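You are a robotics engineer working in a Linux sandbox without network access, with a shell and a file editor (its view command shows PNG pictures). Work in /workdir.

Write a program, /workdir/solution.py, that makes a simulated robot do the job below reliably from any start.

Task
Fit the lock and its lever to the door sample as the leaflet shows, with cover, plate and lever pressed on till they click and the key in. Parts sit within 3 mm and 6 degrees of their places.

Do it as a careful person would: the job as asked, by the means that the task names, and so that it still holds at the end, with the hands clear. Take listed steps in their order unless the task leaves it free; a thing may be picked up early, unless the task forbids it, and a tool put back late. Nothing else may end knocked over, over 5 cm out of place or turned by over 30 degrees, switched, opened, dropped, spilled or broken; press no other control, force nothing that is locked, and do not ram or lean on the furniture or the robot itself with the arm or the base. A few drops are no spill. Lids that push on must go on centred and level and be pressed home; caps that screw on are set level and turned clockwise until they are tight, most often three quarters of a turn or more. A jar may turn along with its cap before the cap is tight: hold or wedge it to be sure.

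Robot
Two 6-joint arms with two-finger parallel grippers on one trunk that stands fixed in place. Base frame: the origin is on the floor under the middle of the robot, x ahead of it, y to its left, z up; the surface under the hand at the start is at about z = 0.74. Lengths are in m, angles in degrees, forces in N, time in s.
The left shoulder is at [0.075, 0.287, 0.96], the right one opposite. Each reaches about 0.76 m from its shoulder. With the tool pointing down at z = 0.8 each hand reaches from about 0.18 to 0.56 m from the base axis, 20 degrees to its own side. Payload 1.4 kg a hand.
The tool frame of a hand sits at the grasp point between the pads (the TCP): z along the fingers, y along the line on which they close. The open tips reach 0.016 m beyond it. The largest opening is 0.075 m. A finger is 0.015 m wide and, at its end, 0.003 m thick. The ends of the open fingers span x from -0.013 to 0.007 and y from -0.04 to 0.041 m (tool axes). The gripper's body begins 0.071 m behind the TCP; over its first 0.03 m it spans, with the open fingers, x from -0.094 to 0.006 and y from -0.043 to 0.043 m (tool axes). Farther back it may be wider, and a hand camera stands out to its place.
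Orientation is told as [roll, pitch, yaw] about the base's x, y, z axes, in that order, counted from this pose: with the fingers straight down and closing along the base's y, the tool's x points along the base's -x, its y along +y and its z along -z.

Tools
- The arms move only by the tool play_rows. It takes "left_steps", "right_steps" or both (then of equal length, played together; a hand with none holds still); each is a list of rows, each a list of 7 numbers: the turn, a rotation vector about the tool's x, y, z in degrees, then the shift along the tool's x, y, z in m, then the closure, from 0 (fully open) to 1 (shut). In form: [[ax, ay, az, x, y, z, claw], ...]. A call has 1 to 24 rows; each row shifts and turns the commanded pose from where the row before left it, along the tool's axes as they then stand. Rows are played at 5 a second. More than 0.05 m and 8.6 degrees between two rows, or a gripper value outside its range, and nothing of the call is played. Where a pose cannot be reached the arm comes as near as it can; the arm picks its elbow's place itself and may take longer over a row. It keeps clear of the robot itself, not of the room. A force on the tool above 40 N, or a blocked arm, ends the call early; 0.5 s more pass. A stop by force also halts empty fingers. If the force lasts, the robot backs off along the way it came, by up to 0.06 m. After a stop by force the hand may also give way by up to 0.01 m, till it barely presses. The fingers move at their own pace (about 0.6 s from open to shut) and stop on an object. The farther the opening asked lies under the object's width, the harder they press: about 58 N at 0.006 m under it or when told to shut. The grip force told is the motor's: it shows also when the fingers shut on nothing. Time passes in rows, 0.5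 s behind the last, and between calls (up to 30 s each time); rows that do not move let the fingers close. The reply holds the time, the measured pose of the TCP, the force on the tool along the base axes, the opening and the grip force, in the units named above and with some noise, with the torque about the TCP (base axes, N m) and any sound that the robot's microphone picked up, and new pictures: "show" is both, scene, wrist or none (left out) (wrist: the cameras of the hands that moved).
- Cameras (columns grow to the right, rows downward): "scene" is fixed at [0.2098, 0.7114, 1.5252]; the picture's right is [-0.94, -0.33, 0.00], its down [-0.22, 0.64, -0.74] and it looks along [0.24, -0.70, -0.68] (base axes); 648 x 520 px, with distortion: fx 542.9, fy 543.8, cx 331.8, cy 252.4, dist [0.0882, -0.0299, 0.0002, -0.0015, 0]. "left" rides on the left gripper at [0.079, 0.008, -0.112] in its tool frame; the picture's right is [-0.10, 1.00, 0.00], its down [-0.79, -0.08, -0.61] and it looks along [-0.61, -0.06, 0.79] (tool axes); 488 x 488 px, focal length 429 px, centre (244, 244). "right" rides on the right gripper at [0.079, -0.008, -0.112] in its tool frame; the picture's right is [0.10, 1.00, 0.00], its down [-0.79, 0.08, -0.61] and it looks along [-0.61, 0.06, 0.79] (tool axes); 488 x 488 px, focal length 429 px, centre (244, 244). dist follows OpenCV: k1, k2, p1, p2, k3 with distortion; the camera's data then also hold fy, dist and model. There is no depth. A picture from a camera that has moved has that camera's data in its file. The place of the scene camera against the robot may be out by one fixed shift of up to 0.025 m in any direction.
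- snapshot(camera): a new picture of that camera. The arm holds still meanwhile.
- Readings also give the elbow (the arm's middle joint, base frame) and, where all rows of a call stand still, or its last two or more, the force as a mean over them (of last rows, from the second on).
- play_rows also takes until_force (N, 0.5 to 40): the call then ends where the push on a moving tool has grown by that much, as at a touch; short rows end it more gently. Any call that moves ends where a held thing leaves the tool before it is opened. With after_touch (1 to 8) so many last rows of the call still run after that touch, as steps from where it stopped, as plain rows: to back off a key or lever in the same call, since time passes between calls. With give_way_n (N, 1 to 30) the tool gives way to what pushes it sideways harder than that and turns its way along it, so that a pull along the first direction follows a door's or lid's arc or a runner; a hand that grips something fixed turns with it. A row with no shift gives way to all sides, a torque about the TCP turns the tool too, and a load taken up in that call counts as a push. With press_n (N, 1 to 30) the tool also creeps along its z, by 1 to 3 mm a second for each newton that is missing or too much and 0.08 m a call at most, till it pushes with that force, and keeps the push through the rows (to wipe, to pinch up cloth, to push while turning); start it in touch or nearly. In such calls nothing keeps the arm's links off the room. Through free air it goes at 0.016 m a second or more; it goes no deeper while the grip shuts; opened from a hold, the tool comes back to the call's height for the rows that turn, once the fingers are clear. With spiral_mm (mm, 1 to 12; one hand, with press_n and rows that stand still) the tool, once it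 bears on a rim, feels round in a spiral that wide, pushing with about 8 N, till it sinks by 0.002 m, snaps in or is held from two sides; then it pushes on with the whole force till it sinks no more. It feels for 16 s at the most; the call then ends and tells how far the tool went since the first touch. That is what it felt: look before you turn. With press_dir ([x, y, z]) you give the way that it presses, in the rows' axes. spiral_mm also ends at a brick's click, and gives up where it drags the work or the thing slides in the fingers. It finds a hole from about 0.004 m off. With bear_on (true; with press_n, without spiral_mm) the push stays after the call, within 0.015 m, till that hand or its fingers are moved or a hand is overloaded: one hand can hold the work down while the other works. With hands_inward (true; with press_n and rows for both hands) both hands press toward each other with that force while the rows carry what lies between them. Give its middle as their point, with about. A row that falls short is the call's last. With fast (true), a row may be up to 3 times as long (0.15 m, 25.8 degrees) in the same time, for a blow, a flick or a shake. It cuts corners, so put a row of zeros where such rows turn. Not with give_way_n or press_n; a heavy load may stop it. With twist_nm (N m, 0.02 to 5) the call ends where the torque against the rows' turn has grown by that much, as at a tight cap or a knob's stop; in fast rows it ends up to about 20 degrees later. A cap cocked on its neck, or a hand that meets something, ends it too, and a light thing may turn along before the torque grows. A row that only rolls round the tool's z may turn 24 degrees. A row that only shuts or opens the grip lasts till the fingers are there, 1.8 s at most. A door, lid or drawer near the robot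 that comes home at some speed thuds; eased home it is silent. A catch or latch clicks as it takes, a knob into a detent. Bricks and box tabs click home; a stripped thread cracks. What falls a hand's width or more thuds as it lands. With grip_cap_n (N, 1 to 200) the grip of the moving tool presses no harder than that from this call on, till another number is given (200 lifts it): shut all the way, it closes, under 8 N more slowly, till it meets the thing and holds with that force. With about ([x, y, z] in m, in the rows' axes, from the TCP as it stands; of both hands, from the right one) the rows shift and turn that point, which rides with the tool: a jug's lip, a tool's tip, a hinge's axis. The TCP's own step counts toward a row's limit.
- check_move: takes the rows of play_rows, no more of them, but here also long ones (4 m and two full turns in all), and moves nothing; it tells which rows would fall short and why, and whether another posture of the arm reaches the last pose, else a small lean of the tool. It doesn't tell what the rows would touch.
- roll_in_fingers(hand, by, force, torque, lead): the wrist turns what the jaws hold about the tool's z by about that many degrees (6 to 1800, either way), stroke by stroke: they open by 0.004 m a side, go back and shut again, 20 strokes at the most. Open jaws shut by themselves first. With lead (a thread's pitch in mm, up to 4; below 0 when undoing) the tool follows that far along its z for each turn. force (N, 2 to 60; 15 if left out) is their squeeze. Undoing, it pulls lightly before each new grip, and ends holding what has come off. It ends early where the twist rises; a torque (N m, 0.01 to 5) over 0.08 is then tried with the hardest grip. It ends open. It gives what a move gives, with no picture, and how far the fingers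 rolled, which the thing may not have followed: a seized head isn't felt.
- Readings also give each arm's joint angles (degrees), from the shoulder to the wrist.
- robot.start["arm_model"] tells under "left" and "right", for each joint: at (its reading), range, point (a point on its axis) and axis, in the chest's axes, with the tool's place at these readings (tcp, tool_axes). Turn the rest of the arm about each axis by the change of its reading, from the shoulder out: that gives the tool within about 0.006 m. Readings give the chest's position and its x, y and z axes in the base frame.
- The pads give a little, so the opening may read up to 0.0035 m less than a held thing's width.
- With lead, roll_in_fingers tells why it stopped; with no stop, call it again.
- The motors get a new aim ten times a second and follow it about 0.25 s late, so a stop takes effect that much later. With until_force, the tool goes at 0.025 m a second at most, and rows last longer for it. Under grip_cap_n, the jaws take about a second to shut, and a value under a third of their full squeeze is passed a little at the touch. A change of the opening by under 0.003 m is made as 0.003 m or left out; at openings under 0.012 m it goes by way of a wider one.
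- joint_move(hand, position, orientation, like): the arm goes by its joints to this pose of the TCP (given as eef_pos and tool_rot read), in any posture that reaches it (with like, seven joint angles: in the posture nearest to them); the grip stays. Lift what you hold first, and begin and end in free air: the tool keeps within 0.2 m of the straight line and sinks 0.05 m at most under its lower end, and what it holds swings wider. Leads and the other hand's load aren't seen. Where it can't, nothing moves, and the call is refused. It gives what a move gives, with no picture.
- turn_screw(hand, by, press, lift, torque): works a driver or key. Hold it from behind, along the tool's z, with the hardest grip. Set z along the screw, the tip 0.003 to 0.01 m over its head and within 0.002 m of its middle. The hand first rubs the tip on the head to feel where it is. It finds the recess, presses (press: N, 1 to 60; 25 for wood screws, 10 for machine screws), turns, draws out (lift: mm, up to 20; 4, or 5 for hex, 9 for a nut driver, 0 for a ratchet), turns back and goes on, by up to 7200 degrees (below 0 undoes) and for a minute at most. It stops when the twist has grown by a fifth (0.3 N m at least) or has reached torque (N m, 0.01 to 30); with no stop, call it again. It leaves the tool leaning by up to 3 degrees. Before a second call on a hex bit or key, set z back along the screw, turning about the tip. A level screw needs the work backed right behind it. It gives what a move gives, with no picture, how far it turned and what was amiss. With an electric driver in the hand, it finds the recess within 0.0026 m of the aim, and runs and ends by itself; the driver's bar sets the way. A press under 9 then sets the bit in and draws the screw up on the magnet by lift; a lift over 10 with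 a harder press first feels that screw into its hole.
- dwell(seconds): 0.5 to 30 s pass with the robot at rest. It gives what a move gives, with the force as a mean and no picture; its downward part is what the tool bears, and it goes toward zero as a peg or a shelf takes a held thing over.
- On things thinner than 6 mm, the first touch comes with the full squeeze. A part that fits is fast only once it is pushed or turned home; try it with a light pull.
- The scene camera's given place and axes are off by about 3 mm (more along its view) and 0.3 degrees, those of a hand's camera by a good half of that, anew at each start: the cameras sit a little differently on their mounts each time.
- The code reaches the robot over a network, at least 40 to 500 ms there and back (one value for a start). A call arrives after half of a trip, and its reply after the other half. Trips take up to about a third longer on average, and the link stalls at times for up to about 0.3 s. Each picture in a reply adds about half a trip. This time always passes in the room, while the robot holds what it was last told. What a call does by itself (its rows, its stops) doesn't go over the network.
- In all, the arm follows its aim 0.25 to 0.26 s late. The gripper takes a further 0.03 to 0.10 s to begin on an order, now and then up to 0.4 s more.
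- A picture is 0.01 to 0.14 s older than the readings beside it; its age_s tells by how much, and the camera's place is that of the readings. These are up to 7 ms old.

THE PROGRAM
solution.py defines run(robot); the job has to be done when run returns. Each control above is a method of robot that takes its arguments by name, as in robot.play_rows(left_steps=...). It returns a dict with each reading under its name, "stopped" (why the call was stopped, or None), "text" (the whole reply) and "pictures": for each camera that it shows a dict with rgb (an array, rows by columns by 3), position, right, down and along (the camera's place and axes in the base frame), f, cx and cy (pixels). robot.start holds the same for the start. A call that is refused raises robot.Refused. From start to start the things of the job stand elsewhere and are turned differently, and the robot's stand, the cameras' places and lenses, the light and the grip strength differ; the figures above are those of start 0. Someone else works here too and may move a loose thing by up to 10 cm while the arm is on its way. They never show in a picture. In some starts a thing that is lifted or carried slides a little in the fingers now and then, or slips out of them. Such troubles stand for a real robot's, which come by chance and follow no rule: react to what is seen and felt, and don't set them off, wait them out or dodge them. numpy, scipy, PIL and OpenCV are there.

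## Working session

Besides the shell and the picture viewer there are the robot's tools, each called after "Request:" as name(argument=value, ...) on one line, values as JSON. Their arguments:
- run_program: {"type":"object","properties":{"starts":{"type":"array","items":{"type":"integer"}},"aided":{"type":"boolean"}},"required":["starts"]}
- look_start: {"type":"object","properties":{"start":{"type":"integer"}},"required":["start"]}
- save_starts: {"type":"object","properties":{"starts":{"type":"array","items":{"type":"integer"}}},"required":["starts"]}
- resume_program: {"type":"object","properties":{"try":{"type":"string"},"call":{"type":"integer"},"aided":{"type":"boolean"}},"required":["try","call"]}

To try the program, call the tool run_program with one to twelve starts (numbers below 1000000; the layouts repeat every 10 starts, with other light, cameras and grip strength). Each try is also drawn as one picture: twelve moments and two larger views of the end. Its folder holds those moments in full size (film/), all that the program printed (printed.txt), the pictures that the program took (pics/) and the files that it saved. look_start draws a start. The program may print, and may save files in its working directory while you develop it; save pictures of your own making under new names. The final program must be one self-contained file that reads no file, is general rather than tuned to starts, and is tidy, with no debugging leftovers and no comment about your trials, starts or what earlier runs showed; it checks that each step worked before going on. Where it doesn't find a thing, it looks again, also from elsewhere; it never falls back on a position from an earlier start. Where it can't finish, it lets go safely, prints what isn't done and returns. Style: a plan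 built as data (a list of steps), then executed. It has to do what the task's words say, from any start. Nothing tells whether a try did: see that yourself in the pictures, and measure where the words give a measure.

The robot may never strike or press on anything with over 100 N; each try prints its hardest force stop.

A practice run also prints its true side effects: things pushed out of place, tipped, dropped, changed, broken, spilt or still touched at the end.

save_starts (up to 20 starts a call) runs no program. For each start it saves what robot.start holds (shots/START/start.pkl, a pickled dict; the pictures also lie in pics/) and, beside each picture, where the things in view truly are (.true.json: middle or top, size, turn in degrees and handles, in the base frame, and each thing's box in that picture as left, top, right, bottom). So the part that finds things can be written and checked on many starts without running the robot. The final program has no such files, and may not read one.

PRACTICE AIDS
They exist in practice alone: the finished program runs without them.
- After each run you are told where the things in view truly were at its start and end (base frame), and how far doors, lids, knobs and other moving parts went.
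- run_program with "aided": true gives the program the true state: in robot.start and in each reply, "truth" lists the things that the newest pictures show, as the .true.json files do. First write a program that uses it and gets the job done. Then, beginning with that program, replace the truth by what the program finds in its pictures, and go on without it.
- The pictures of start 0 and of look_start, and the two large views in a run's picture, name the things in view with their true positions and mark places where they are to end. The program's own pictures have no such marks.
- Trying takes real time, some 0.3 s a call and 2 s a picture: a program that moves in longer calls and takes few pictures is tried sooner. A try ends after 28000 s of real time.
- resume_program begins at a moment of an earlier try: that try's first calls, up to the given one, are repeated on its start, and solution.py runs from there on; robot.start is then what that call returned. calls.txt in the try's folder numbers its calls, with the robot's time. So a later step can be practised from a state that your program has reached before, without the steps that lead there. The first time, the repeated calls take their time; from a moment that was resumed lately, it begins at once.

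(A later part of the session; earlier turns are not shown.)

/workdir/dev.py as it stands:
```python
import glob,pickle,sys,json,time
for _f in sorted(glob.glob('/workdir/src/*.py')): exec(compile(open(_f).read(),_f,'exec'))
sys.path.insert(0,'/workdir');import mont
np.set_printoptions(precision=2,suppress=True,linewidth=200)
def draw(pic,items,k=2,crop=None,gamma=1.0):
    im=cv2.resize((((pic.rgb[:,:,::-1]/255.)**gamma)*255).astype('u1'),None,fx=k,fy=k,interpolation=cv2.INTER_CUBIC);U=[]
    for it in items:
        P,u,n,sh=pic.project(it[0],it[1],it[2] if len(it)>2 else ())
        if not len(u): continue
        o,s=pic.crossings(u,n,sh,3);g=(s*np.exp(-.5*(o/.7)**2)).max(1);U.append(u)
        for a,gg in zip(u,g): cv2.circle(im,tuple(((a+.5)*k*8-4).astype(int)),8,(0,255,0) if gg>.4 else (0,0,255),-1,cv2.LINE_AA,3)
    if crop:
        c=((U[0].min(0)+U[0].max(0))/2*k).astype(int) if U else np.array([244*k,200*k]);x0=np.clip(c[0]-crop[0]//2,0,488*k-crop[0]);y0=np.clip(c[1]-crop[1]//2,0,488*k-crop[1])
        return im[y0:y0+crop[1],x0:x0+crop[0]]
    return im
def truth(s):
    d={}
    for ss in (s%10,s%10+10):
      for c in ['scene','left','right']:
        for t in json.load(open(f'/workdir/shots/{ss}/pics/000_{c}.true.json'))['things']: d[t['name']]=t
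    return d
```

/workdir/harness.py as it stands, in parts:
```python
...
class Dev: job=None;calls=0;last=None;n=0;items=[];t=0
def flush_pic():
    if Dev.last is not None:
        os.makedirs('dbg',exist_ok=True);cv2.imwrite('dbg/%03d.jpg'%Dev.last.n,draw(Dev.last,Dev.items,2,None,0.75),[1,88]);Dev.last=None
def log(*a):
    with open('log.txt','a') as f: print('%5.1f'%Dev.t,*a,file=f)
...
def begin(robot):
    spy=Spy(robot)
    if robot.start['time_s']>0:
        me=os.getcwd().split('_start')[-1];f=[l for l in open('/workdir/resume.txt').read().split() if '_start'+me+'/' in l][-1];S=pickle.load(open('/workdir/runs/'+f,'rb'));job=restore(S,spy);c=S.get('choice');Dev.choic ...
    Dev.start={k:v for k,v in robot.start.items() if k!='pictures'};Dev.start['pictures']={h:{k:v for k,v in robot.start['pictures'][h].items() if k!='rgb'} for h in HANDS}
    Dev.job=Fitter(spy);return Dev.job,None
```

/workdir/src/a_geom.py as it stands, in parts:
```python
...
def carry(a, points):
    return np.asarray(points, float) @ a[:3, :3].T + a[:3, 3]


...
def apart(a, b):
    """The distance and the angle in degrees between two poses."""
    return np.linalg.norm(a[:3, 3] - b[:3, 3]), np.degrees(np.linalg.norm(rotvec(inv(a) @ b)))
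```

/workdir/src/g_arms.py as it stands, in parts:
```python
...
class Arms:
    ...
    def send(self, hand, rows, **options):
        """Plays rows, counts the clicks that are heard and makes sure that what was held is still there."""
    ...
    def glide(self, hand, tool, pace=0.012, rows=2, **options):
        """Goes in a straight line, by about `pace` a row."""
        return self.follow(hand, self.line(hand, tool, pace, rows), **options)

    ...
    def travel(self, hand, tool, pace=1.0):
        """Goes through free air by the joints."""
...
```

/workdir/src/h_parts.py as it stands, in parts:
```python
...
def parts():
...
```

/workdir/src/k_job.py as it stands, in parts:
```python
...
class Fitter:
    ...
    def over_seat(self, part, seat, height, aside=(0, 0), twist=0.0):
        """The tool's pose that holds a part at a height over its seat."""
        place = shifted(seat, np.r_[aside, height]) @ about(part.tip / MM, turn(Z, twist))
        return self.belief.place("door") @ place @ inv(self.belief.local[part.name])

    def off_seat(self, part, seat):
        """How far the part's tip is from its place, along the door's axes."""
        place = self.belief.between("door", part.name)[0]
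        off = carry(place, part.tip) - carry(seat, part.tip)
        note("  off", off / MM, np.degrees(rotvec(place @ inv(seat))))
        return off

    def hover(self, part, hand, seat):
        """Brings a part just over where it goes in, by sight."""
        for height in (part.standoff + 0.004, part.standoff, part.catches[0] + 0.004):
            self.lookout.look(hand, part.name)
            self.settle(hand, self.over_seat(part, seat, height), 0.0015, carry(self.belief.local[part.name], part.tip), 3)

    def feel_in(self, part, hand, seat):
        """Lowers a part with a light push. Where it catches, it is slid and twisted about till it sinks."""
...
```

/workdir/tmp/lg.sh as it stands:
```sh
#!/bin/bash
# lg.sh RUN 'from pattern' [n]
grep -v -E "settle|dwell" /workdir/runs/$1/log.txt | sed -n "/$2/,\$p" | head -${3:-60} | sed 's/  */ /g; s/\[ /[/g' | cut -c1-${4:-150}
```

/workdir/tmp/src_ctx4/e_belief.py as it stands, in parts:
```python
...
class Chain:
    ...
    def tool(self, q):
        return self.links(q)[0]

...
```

View /workdir/runs/030_start39/film.png

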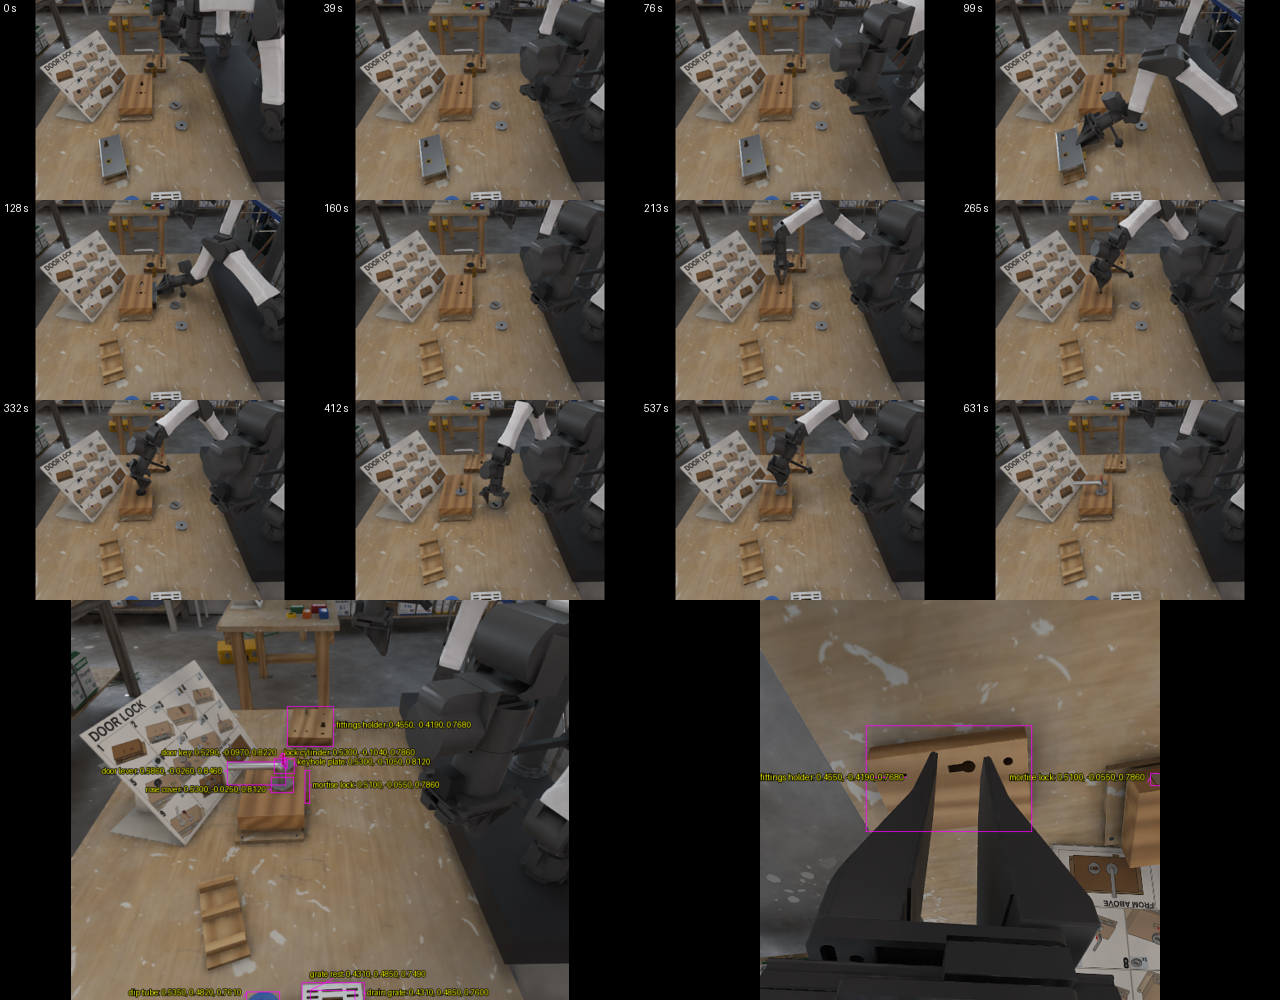

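```bash
cd /workdir; tmp/lg.sh 030_start37 'TAKE plate' 200 | grep -v " door " | grep -v "^[0-9.]* off" | head -50; tmp/lg.sh 030_start37 'held lever' 200 | grep " off" | awk '{printf "%s ",$0; if(NR%3==0) print ""}' | head -12; echo; tmp/lg.sh 030_start38 'TAKE cyl' 300 | grep -E "TAKE|MISS|SETB|cylinder|CALL|closed" | head -50
```

```text
316.0 TAKE plate right 14.499712153538457 [6.2 -1.7 -7.7] 0.054
320.6 pic 47 r plate 0.79/25 s1 [-0.3 -1.1 0.2 -0.1 0. -0.1]
320.6 MISSING the plate is not where it was
333.1 pic 48 l plate 0.84/162/0.92 s-1 NEW
333.1 TAKE plate right 14.488569409003606 [6.2 -1.7 -7.7] 0.054
345.3 pic 49 r plate 0.81/54/0.89 s2 [-0.7 -0. 1.1 0. -0.2 -0.3]
347.3 pic 50 r plate 0.63/166/0.81 s4 [0.2 -0.4 -0.2 0.3 -0.3 -0.1]
352.1 pic 51 r plate 0.71/166/0.75 s1 [0.5 0.2 -0.2 -0. -0. -0.1]
355.0 closed 52.4 54.0
356.6 weight 0.6110749554188261
356.6 pic 52 r plate 0.71/146 s1 [1.4 0.1 0.4 -0.2 -0.1 -0.5]
356.6 in hand [1.2 -0.1 -0.3 -0.3 0. -0.3]
358.1 CHECKPOINT 214 held plate
360.8 CALL 215 play_rows {} F [-0.9, -1.7, 0.9] heard: thud | stopped in row 8 (right hand): the held thing left the tool; the commanded pose is now t
360.8 MISSING the plate slipped out of the fingers
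372.1 pic 53 l plate 0.86/167/0.92 s-1 NEW
372.1 TAKE plate right 14.04387097573224 [6.2 -1.7 -7.7] 0.054
384.9 pic 54 r plate 0.83/69/0.87 s5 [-0.7 -0.3 -0.5 0. -0.3 -0. ]
386.7 pic 55 r plate 0.62/166/0.75 s5 [0.2 -0.7 0.6 0.3 -0.3 -0.1]
391.0 pic 56 r plate 0.68/166/0.77 s1 [1. -0.1 0.3 -0. -0. -0.2]
393.1 closed 52.4 54.0
394.7 weight 0.4260778067603277
394.7 pic 57 r plate 0.70/152 s0 [1. 0.1 -0.3 0.1 0.2 -0.6]
394.7 in hand [-1.6 -0.1 -0.5 -0.5 -0.5 -0.4]
396.2 CHECKPOINT 235 held plate
402.5 pic 58 r plate 0.78/151 s0 [0.2 -0. -0.1 0.1 0.1 0. ]
406.3 pic 59 r plate 0.76/151 s0 [0.2 -0. -0. 0.1 0. 0.1]
408.8 pic 60 r plate 0.75/152 s0 [0.1 0. -0. 0.1 0. 0.1]
420.6 pic 61 r plate 0.71/152 s1 [-0.2 0. 0.1 -0. -0.1 -0. ]
435.3 pic 62 r plate 0.69/152 s4 [0.1 0.1 -0. -0.1 -0.3 -0.2]
442.5 pic 63 r plate 0.72/151 s0 [-0. 0. 0. 0. -0.3 0.3]
442.5 pic 64 r plate 0.72/152 s0 [0.1 -0. -0.1 -0. -0.1 -0. ]
446.5 pic 65 r plate 0.74/152 s1 [0.2 -0.1 -0.1 -0.1 -0.1 -0.2]
454.3 press 5 (np.float64(0.0350194656938411), np.float64(5.954427111261744))
455.7 press 9 (np.float64(0.061165721201658814), np.float64(10.96699902054767))
457.1 press 13 (np.float64(0.08350952257817602), np.float64(15.415424137407273))
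458.6 press 17 (np.float64(0.11111673854486452), np.float64(20.546491973446493))
460.5 CALL 284 play_rows {} F [-0.9, -1.4, 2.5] heard: snap | stopped in row 4 (right hand): the arm was blocked; the commanded pose is now the measur
460.5 press 21 (np.float64(0.004851333029367638), np.float64(1.0875481447628188))
465.4 pic 66 r plate 0.67/141 s1 [1. -0.3 0.1 -0.1 -0. -0.2]
466.9 CHECKPOINT 289 plate
466.9 TAKE lever right 13.356685451283054 [5. 0. -8.7] 0.019
471.1 pic 67 r lever 0.73/72 s30 [-1.6 0.3 -10.6 -0.1 0.4 -0.1]
473.2 pic 68 r holder 0.73/45 s3 [0. -1.6 0.1 -0.2 0. 0.1]
473.2 pic 68 r lever 0.59/102 s33 [34.1 -3.4 0.4 -5.3 -0.9 -0.3]
478.3 pic 69 r holder 0.74/36 s2 [0. 0.7 -0.3 -0.1 -0. -0. ]
478.3 pic 69 r lever 0.63/105 s36 [-2.1 -2.5 5.4 -0.4 -0.9 -0.2]
482.5 closed 17.7 19.0
484.8 weight 1.2838360644444144
484.8 pic 70 r lever 0.54/64 s41 [6.9 1.4 8.2 3.3 0.6 0.8]
500.2 off [0.1 0.2 28.9] [0.3 -0.3 0. ] 501.4 off [-6.2 -3.1 23.3] [-0.6 1. 0.1] 503.7 off [-7. -2.8 2.7] [-0.6 1. 0.2] 
503.7 off [-7. -2.8 2.7] [-0.6 1. 0.2] 505.1 off [-8.9 -4.2 -3.6] [-0.9 1.4 0.1] 506.5 off [-9.9 -7.2 -14.5] [-1. 1.8 0.1] 
507.9 off [-10.1 -8.6 -15.3] [-1.2 1.3 -0.3] 509.6 off [-10.1 -8.4 -15.2] [-1.1 1.1 -0.3] 511.2 off [-12. -9.3 -16.3] [-1.3 1.5 -0.4] 
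524.2 off [0.1 0.1 30. ] [0.3 -0.4 0. ] 525.4 off [-6.4 -3.6 22.2] [-0.7 1.4 0. ] 527.7 off [-8.1 -3.3 0.9] [-0.5 1.7 0.2] 
527.7 off [-8.1 -3.3 0.9] [-0.5 1.7 0.2] 529.1 off [-19.2 -10.8 -19.1] [-2. 4. 0.1] 530.8 off [-19.7 -13. -20.4] [-2.2 3.6 -0.1] 
532.5 off [-23.6 -11.4 -22.6] [-2.3 3.6 0.2] 534.1 off [-27.4 -12.6 -24.3] [-2.5 4.3 0.3] 535.9 off [-29.3 -13.4 -27. ] [-2.7 4.6 0.8] 
548.6 off [-0.7 -0.1 26.5] [0.1 0.2 0.2] 550.8 off [-6.2 -2.2 4.8] [-0.7 1.4 0.3] 550.8 off [-6.2 -2.2 4.8] [-0.7 1.4 0.3] 
552.3 off [-13.2 -6.8 -9.8] [-1.6 2.8 0.1] 553.9 off [-25.7 -13.5 -24. ] [-2.7 5.1 0.2] 555.7 off [-27.8 -13.3 -25.2] [-2.4 5.2 0.3] 
557.5 off [-27.3 -11.3 -25.1] [-1.9 4.9 0.7] 559.4 off [-29.8 -13.2 -29.6] [-2.4 5.6 0.7] 
 81.5 TAKE cylinder right 22.971169582628914 [0. 0.9 -10. ] 0.017
 95.9 pic 10 r cylinder 0.59/200 s6 [2.2 -0.6 -1.3 -0.4 -0. 0.3]
 99.0 pic 11 r cylinder 0.59/190 s3 [0.3 0.4 0.4 0.1 0.2 0.3]
104.5 pic 12 r cylinder 0.60/188 s2 [-0.3 -0.8 0.6 0. -0.1 0.1]
107.2 closed 16.099999999999998 17.0
109.1 pic 13 r cylinder 0.63/170 s0 [-0.1 -0.4 0.9 0.2 0.8 -0.1]
115.5 pic 14 r cylinder 0.44/159 s45 [-0.5 -0. -1.1 -0. -0.1 -1.1]
125.7 pic 15 r cylinder 0.60/189 s8 [0.4 1.2 -0.1 -0.3 0.5 -3.1]
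125.7 TAKE lock left 15.78501157245298 [9.6 -0.7 -2.7] 0.02012586559517347
153.1 closed 19.8 20.12586559517347
203.4 TAKE cylinder left 31.704943072608856 [1.4 -8.1 -5.7] 0.017
212.5 MISSING the cylinder is not where it was
228.4 pic 25 r cylinder 0.58/233/0.47 s-1 NEW
228.4 TAKE cylinder left 31.72987279464888 [1.4 -8.1 -5.7] 0.017
243.5 MISSING the cylinder is not where it was
259.3 pic 27 r cylinder 0.57/233/0.56 s-1 NEW
259.3 TAKE cylinder left 31.7431048096192 [1.4 -8.1 -5.7] 0.017
274.6 MISSING the cylinder is not where it was
305.6 pic 31 l cylinder 0.78/200/0.92 s-1 NEW
305.6 TAKE cylinder left 31.7886490988915 [1.4 -8.1 -5.7] 0.017
312.5 MISSING the cylinder is not where it was
328.2 pic 33 r cylinder 0.58/233/0.52 s-1 NEW
328.2 TAKE cylinder left 31.781351020069934 [1.4 -8.1 -5.7] 0.017
343.4 MISSING the cylinder is not where it was
374.0 pic 37 l cylinder 0.78/200/0.89 s-1 NEW
374.0 TAKE cylinder left 31.792011929438807 [1.4 -8.1 -5.7] 0.017
380.4 MISSING the cylinder is not where it was
411.3 pic 41 l cylinder 0.78/200/0.92 s-1 NEW
411.3 TAKE cylinder left 31.81458230296319 [1.4 -8.1 -5.7] 0.017
417.6 MISSING the cylinder is not where it was
433.4 pic 43 r cylinder 0.57/233/0.48 s-1 NEW
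433.4 SETBACK the cylinder could not be fetched
```

```bash
cd /workdir
echo 030_start39/ck_248.pkl > resume.txt; cat > solution.py <<'E'
exec(open('/workdir/dev.py').read());exec(open('/workdir/harness.py').read())
def run(robot):
  job,tag=begin(robot);A=job.arms;B=job.belief;c=Dev.choice;part=job.parts['lever'];h=c.hand;seat=c.goal
  A.travel(h,job.over_seat(part,seat,part.standoff+.012));job.hover(part,h,seat);job.feel_in(part,h,seat)
  point=carry(B.local['lever'],part.middle*(0,0,1));ch=A.chains[h]
  def push(f,rows=3):
    height=job.off_seat(part,seat)[2]
    r=A.glide(h,job.over_seat(part,seat,height-.001),rows=rows,force=-f*A.up(),point=point)
    log('PRESS',f,np.round(apart(ch.tool(A.aim[h]),ch.tool(B.q[h])),3),(A.aim[h]-B.q[h]).round(1),r[h+'_force'],r['stopped']);return r
  for f in (5,10,15,18,20,21,22,23,24,25,26,27,28):
    if push(f)['stopped']: break
  for f in (5,10,15,18): push(f)
  down=(ch.tool(A.aim[h])[:3,:3].T@-Z).tolist()
  for f in (22,26,30,30):
    r=A.send(h,[[0,0,0,0,0,0,1]]*8,press_n=f,press_dir=down);log('PN',f,r['text'].split('\n')[-1][-200:],r[h+'_force']);job.off_seat(part,seat)
  r=A.robot.dwell(seconds=1);log(r['text'])
  r=A.send(h,[[0,0,0,0,0,0,1]]*12,press_n=1,press_dir=down);log(r['text'],r[h+'_force']);job.off_seat(part,seat)
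  r=A.send(h,[[0,0,0,0,0,0,1]]*12,press_n=1,press_dir=down);log(r[h+'_force']);job.off_seat(part,seat)
  flush_pic()
E
```

```text
(no output)
```

Request:
resume_program(try="030_start39", call=248)

```text
start 39: the program ran to its end; ended at 571 s after 39 calls; force stops 0; side effects: dl lever is still touched; picture: runs/031_start39/film.png
truly, at the start (base frame, m): mortise lock middle [0.617, 0.296, 0.771], turned -73.0 degrees; lock cylinder middle [0.466, -0.273, 0.774], turned 47.0 degrees; square spindle middle [0.42, -0.342, 0.791], turned -94.0 degrees; handle rose middle [0.489, -0.362, 0.769], turned -94.0 degrees; door key middle [0.411, -0.476, 0.772], turned -94.0 degrees; rose cover middle [0.346, 0.144, 0.745], turned -120.0 degrees; keyhole plate middle [0.362, 0.005, 0.744], turned -51.0 degrees; door lever middle [0.527, -0.485, 0.798], turned -94.0 degrees; fittings holder middle [0.455, -0.419, 0.768], turned -94.0 degrees
truly, at the end (base frame, m): mortise lock middle [0.51, -0.055, 0.786], turned -90.0 degrees; lock cylinder middle [0.53, -0.105, 0.786], turned -90.0 degrees; door key middle [0.411, -0.476, 0.772], turned -94.0 degrees; rose cover middle [0.53, -0.025, 0.812], turned -168.0 degrees; keyhole plate middle [0.53, -0.105, 0.812], turned -90.0 degrees; door lever middle [0.586, -0.026, 0.846], turned -91.0 degrees; door lock leaflet middle [0.776, -0.123, 0.873], turned -107.0 degrees; drain grate middle [0.431, 0.485, 0.76], turned -90.0 degrees; lock rest middle [0.629, 0.3, 0.752], turned -73.0 degrees; grate rest middle [0.431, 0.485, 0.749], turned -90.0 degrees; dip tube middle [0.535, 0.482, 0.761], turned -90.0 degrees; fittings holder middle [0.455, -0.419, 0.768], turned -94.0 degrees
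```

```bash
cd /workdir; tmp/lg.sh 031_start39 PRESS 90 260 | grep -v "^left_"
```

```text
533.3 PRESS 5 [0.01 0.97] [-0.5 -0.8 1.6 -0.2 -1.1 -0.6] [-5.2, -4.4, 1.2] None
533.3 off [0.3 0.9 3.8] [0.5 0.3 0.4]
535.0 PRESS 10 [0.04 6.42] [-0.6 1.3 2.4 2.8 -0.3 -0.4] [3.9, 2.9, 10.2] None
535.0 off [1.5 1.6 4.2] [0.9 -0.3 0.2]
536.5 PRESS 15 [0.07 12.03] [-0.5 3.2 3.4 5.5 0.3 -0.4] [3.5, 1.3, 11.5] None
536.5 off [1. 2.1 3.7] [1. -0.1 0.3]
538.2 PRESS 18 [0.09 15.44] [-0.4 4.4 3.8 7.2 1. -0.1] [-1.9, -2.5, 14.9] None
538.2 off [1.1 3. 3.2] [1. -0.4 0.1]
539.9 CALL 273 play_rows {} F [3.3, 1.2, 16.8] heard: snap
539.9 PRESS 20 [0.1 18.5] [-0.4 5.2 4.2 9.1 1.4 -0.3] [3.3, 1.2, 16.8] None
539.9 off [4.7 4.5 2.7] [1.2 -1.2 0.4]
541.5 PRESS 21 [0.11 19.49] [-0.4 5.7 3.7 10.2 1.8 -0.7] [3.2, 1.4, 18.4] None
541.5 off [4.7 2.9 0.7] [0.9 -1.4 0.5]
543.0 PRESS 22 [0.12 21.27] [-0.3 6.4 4. 10.9 2.2 -0.9] [0.3, -0.2, 20.1] None
543.0 off [6.5 4.4 2. ] [1. -2. 0.6]
545.2 CALL 276 play_rows {} F [-1.2, -0.8, 1.9] stopped in row 3 (right hand): the arm was blocked; the commanded pose is now the measured one
545.2 PRESS 23 [0.03 5.03] [-0.1 -2.9 0.5 -2.6 -0.8 -0.2] [-1.2, -0.8, 1.9] stopped in row 3 (right hand): the arm was blocked; the commanded pose is now the measured one
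545.2 off [3.7 1.8 -1.2] [0.3 -1.3 0.5]
546.9 PRESS 5 [0.01 2.25] [0. -0.3 0.8 1.7 0.3 -0.9] [4.0, 1.4, 7.6] None
546.9 off [4.7 2.3 0.1] [0.3 -1.4 0.5]
548.5 PRESS 10 [0.04 7.36] [0.1 1.3 2.2 3.8 1.1 -0.8] [1.1, 0.4, 11.8] None
548.5 off [4.2 2.5 -0. ] [0.2 -1.2 0.5]
550.2 PRESS 15 [0.07 12.79] [0. 3.1 3.2 6.5 1.8 -0.9] [-3.5, -2.5, 14.2] None
550.2 off [5.1 2.4 0.3] [0.4 -1.4 0.6]
551.7 PRESS 18 [0.09 16.36] [0. 4.5 3.4 8.6 2.2 -0.9] [0.9, 0.1, 17.7] None
554.2 CALL 281 play_rows {'press_n': 22} F [2.3, 2.4, 21.1] 
554.2 PN 22 stops so far: 3 [2.3, 2.4, 21.1]
554.2 off [4.5 1.9 -1.7] [0.4 -1.5 0.6]
556.8 CALL 282 play_rows {'press_n': 26} F [0.3, -0.4, 24.1] 
556.8 PN 26 stops so far: 3 [0.3, -0.4, 24.1]
556.8 off [4.8 2. -2.8] [0.5 -1.7 0.6]
559.3 CALL 283 play_rows {'press_n': 30} F [-1.9, -0.3, 27.2] 
559.3 PN 30 stops so far: 3 [-1.9, -0.3, 27.2]
559.3 off [4.4 1.1 -7.5] [0.4 -1.7 0.6]
562.0 CALL 284 play_rows {'press_n': 30} F [-1.1, 0.0, 4.3] stopped in row 8 (right hand): the arm was blocked; the commanded pose is now the measured one
562.0 PN 30 stopped in row 8 (right hand): the arm was blocked; the commanded pose is now the measured one [-1.1, 0.0, 4.3]
562.0 off [5.1 0.1 -1.6] [0.3 -2. 0.3]
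564.0 time_s: 564.0
right_eef_pos: [0.5289, -0.0204, 0.8661]
right_tool_rot: [6.6, -32.8, -7.9]
right_force: [-2.2, -1.8, 3.4]
right_mean force: [-1.93, -1.19, 3.61]
right_moment: [0.0, -0.16, -0.03]
right_gripper_width: 0.0182
right_gripper_force: 58.3
right_joint angles: [32.9, 45.8, 0.0, 69.7, 34.5, 105.3, 34.7]
right_elbow: [0.236, -0.1861, 1.1439]
chest position: [0.0001, -0.0001, 0.96]
chest axes: [[1.0, 0.0, 0.0001], [0.0, 1.0, 0.0], [-0.0001, 0.0, 1.0]]
stops so far: 4
567.4 CALL 286 play_rows {'press_n': 1} F [-0.9, -0.9, 1.8] 
567.4 time_s: 567.4
right_eef_pos: [0.5287, -0.0203, 0.8663]
right_tool_rot: [6.6, -32.8, -7.9]
right_force: [-0.9, -0.9, 1.8]
right_mean force: [-0.94, -0.48, 2.44]
right_moment: [-0.02, -0.09, 0.01]
right_gripper_width: 0.0182
right_gripper_force: 58.0
right_joint angles: [32.9, 45.8, 0.0, 69.7, 34.5, 105.3, 34.7]
right_elbow: [0.236, -0.1861, 1.1439]
right joints allow a turn about the tool's z of: [80.0, -160.0]
chest position: [0.0001, -0.0001, 0.96]
chest axes: [[1.0, 0.0, 0.0001], [0.0, 1.0, 0.0], [-0.0001, 0.0, 1.0]]
stops so far: 4 [-0.9, -0.9, 1.8]
567.4 off [4.7 0. -1.8] [0.3 -2. 0.3]
570.8 CALL 287 play_rows {'press_n': 1} F [0.2, 1.0, 2.7] 
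570.8 [0.2, 1.0, 2.7]
570.8 off [4.7 0.1 -1.7] [0.3 -2. 0.3]
```

```bash
cd /workdir && ls && wc -l src/*.py && cat tmp/sol_dev.py && cat harness.py
```

```text
__pycache__
dev.py
harness.py
kin.py
mont.py
pics
plot.py
resume.txt
resume_full.txt
runs
shots
solution.py
src
start0
tmp
   86 src/a_geom.py
  150 src/b_shape.py
  199 src/c_models.py
  211 src/d_vision.py
  202 src/e_belief.py
  128 src/f_eyes.py
  267 src/g_arms.py
   88 src/h_parts.py
  113 src/i_search.py
  126 src/j_plan.py
  310 src/k_job.py
 1880 total
exec(open('/workdir/dev.py').read());exec(open('/workdir/harness.py').read())
def run(robot):
  job,tag=begin(robot);A=job.arms;B=job.belief
  names=list(job.parts)
  try:
   if tag is None:
    job.survey("holder","lock","cylinder","plate","cover");checkpoint(job,'survey');tag='survey'
   if tag.startswith('held'):
    tag=tag[5:];job.put_in(job.parts[tag],Dev.choice);checkpoint(job,tag)
   for name in names[(names.index(tag)+1 if tag in names else 0):]:
    job.fit(name);checkpoint(job,name)
   for h in HANDS: A.park(h)
   log('DONE')
  except Setback as e: log('SETBACK',e)
  finally: flush_pic()
# development harness: logging, annotated pictures, checkpoints
import os
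np.set_printoptions(precision=2,suppress=True,linewidth=250)
class Dev: job=None;calls=0;last=None;n=0;items=[];t=0
def flush_pic():
    if Dev.last is not None:
        os.makedirs('dbg',exist_ok=True);cv2.imwrite('dbg/%03d.jpg'%Dev.last.n,draw(Dev.last,Dev.items,2,None,0.75),[1,88]);Dev.last=None
def log(*a):
    with open('log.txt','a') as f: print('%5.1f'%Dev.t,*a,file=f)
def note(*w):
    if isinstance(w[0],Picture):
        p,name,fit,s=w;E=Dev.job.eyes
        if Dev.last is not p: flush_pic();Dev.last=p;Dev.items=[]
        if fit.count:
            Dev.items.append((E.shapes.get(name) or E.kinds[name].shape,fit.place,E.blockers(p,name)))
            d=six_of(inv(E.belief.between(p.camera,name)[0])@fit.place)*np.r_[[1e3]*3,[57.3]*3] if s>=0 else ''
            log('  pic',p.n,p.hand[0],name,fit,'s%.0f'%s,np.round(d,1) if s>=0 else 'NEW')
    else: log(*[np.round(x*np.r_[[1e3]*3,[57.3]*3],1) if isinstance(x,np.ndarray) and x.shape==(6,) else np.round(x,1) if isinstance(x,np.ndarray) else x for x in w])
class Spy:
    def __init__(s,robot): s.r=robot;s.start=robot.start;s.Refused=robot.Refused
    def __getattr__(s,k):
        def call(**kw):
            r=getattr(s.r,k)(**kw);Dev.calls+=1;Dev.t=r.get('time_s',Dev.t)
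            extra=[l for l in r['text'].split('\n') if not l.startswith(('stops so far','time_s','left_','right_','chest','left joints','right joints'))]
            opts={a:b for a,b in kw.items() if not a.endswith('_steps') and a not in('camera','press_dir')}
            if k!='snapshot' and (extra or opts or r['stopped']):
                h='left' if 'left_steps' in kw or kw.get('hand')=='left' else 'right'
                log('CALL',Dev.calls,k,opts,'F',r.get(h+'_force'),' | '.join(extra)[:400])
            if k=='snapshot':
                Dev.n+=1;os.makedirs('raw',exist_ok=True)
            return r
        return call
_open=Eyes.open_picture
def _op(self,hand,data):
    p=_open(self,hand,data);p.n=Dev.n
    if Dev.last is not None: flush_pic()
    Dev.last=p;Dev.items=[]
    pickle.dump((hand,data,state(Dev.job)),open('raw/%03d.pkl'%p.n,'wb'))
    return p
Eyes.open_picture=_op
def state(job):
    b=dict(job.belief.__dict__);b.pop('chains')
    plain=lambda o:{k:v for k,v in o.__dict__.items() if k not in('eyes','arms','lookout','belief','parts','robot','chains','kinds','shapes','reply','planner')}
    return dict(b=b,shapes={k:(v.__dict__) for k,v in job.eyes.shapes.items()} if False else list(job.eyes.shapes),e=plain(job.eyes),a=plain(job.arms),l=plain(job.lookout),j=plain(job),start=Dev.start,calls=Dev.calls,n=Dev.n)
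def restore(S,robot=None):
    class R: start=S['start']
    job=Fitter(R);job.belief.__dict__.update(S['b']);job.eyes.__dict__.update(S['e']);job.arms.__dict__.update(S['a']);job.lookout.__dict__.update(S['l']);job.__dict__.update(S['j'])
    if 'platform' not in S['shapes']: job.belief.put('platform','room',np.eye(4),spread(0,0));job.arms.aim={h:job.belief.q[h].copy() for h in HANDS}
    for k in [k for k in S['shapes'] if k!='platform2']: job.eyes.shapes[k]=job.eyes.kinds[k].shape if k in job.eyes.kinds else globals()[k+'_shape']()
    for k in job.eyes.shapes:
        if k in job.parts and job.belief.parent[k] not in('table','holder'): job.eyes.shapes[k]=job.eyes.shapes[k].unshaded()
    Dev.start=S['start'];Dev.job=job
    if robot: job.arms.robot=robot;job.arms.absorb(robot.start);Dev.calls=S['calls'];Dev.n=S['n']
    return job
def mark(tag,choice=None): checkpoint(Dev.job,tag,choice)
def checkpoint(job,tag,choice=None):
    job.arms.absorb(job.arms.robot.dwell(seconds=0.5));S=state(job);S['tag']=tag;S['choice']=choice and (choice.hand,[i for i,g in enumerate(job.parts[tag[5:]].grips) if g is choice.grip][0],choice.goal)
    pickle.dump(S,open('ck_%d.pkl'%Dev.calls,'wb'));log('CHECKPOINT',Dev.calls,tag)
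def begin(robot):
    spy=Spy(robot)
    if robot.start['time_s']>0:
        me=os.getcwd().split('_start')[-1];f=[l for l in open('/workdir/resume.txt').read().split() if '_start'+me+'/' in l][-1];S=pickle.load(open('/workdir/runs/'+f,'rb'));job=restore(S,spy);c=S.get('choice');Dev.choice=c and Choice(0,c[0],job.parts[S['tag'][5:]].grips[c[1]],c[2]);return job,S['tag']
    Dev.start={k:v for k,v in robot.start.items() if k!='pictures'};Dev.start['pictures']={h:{k:v for k,v in robot.start['pictures'][h].items() if k!='rgb'} for h in HANDS}
    Dev.job=Fitter(spy);return Dev.job,None
```

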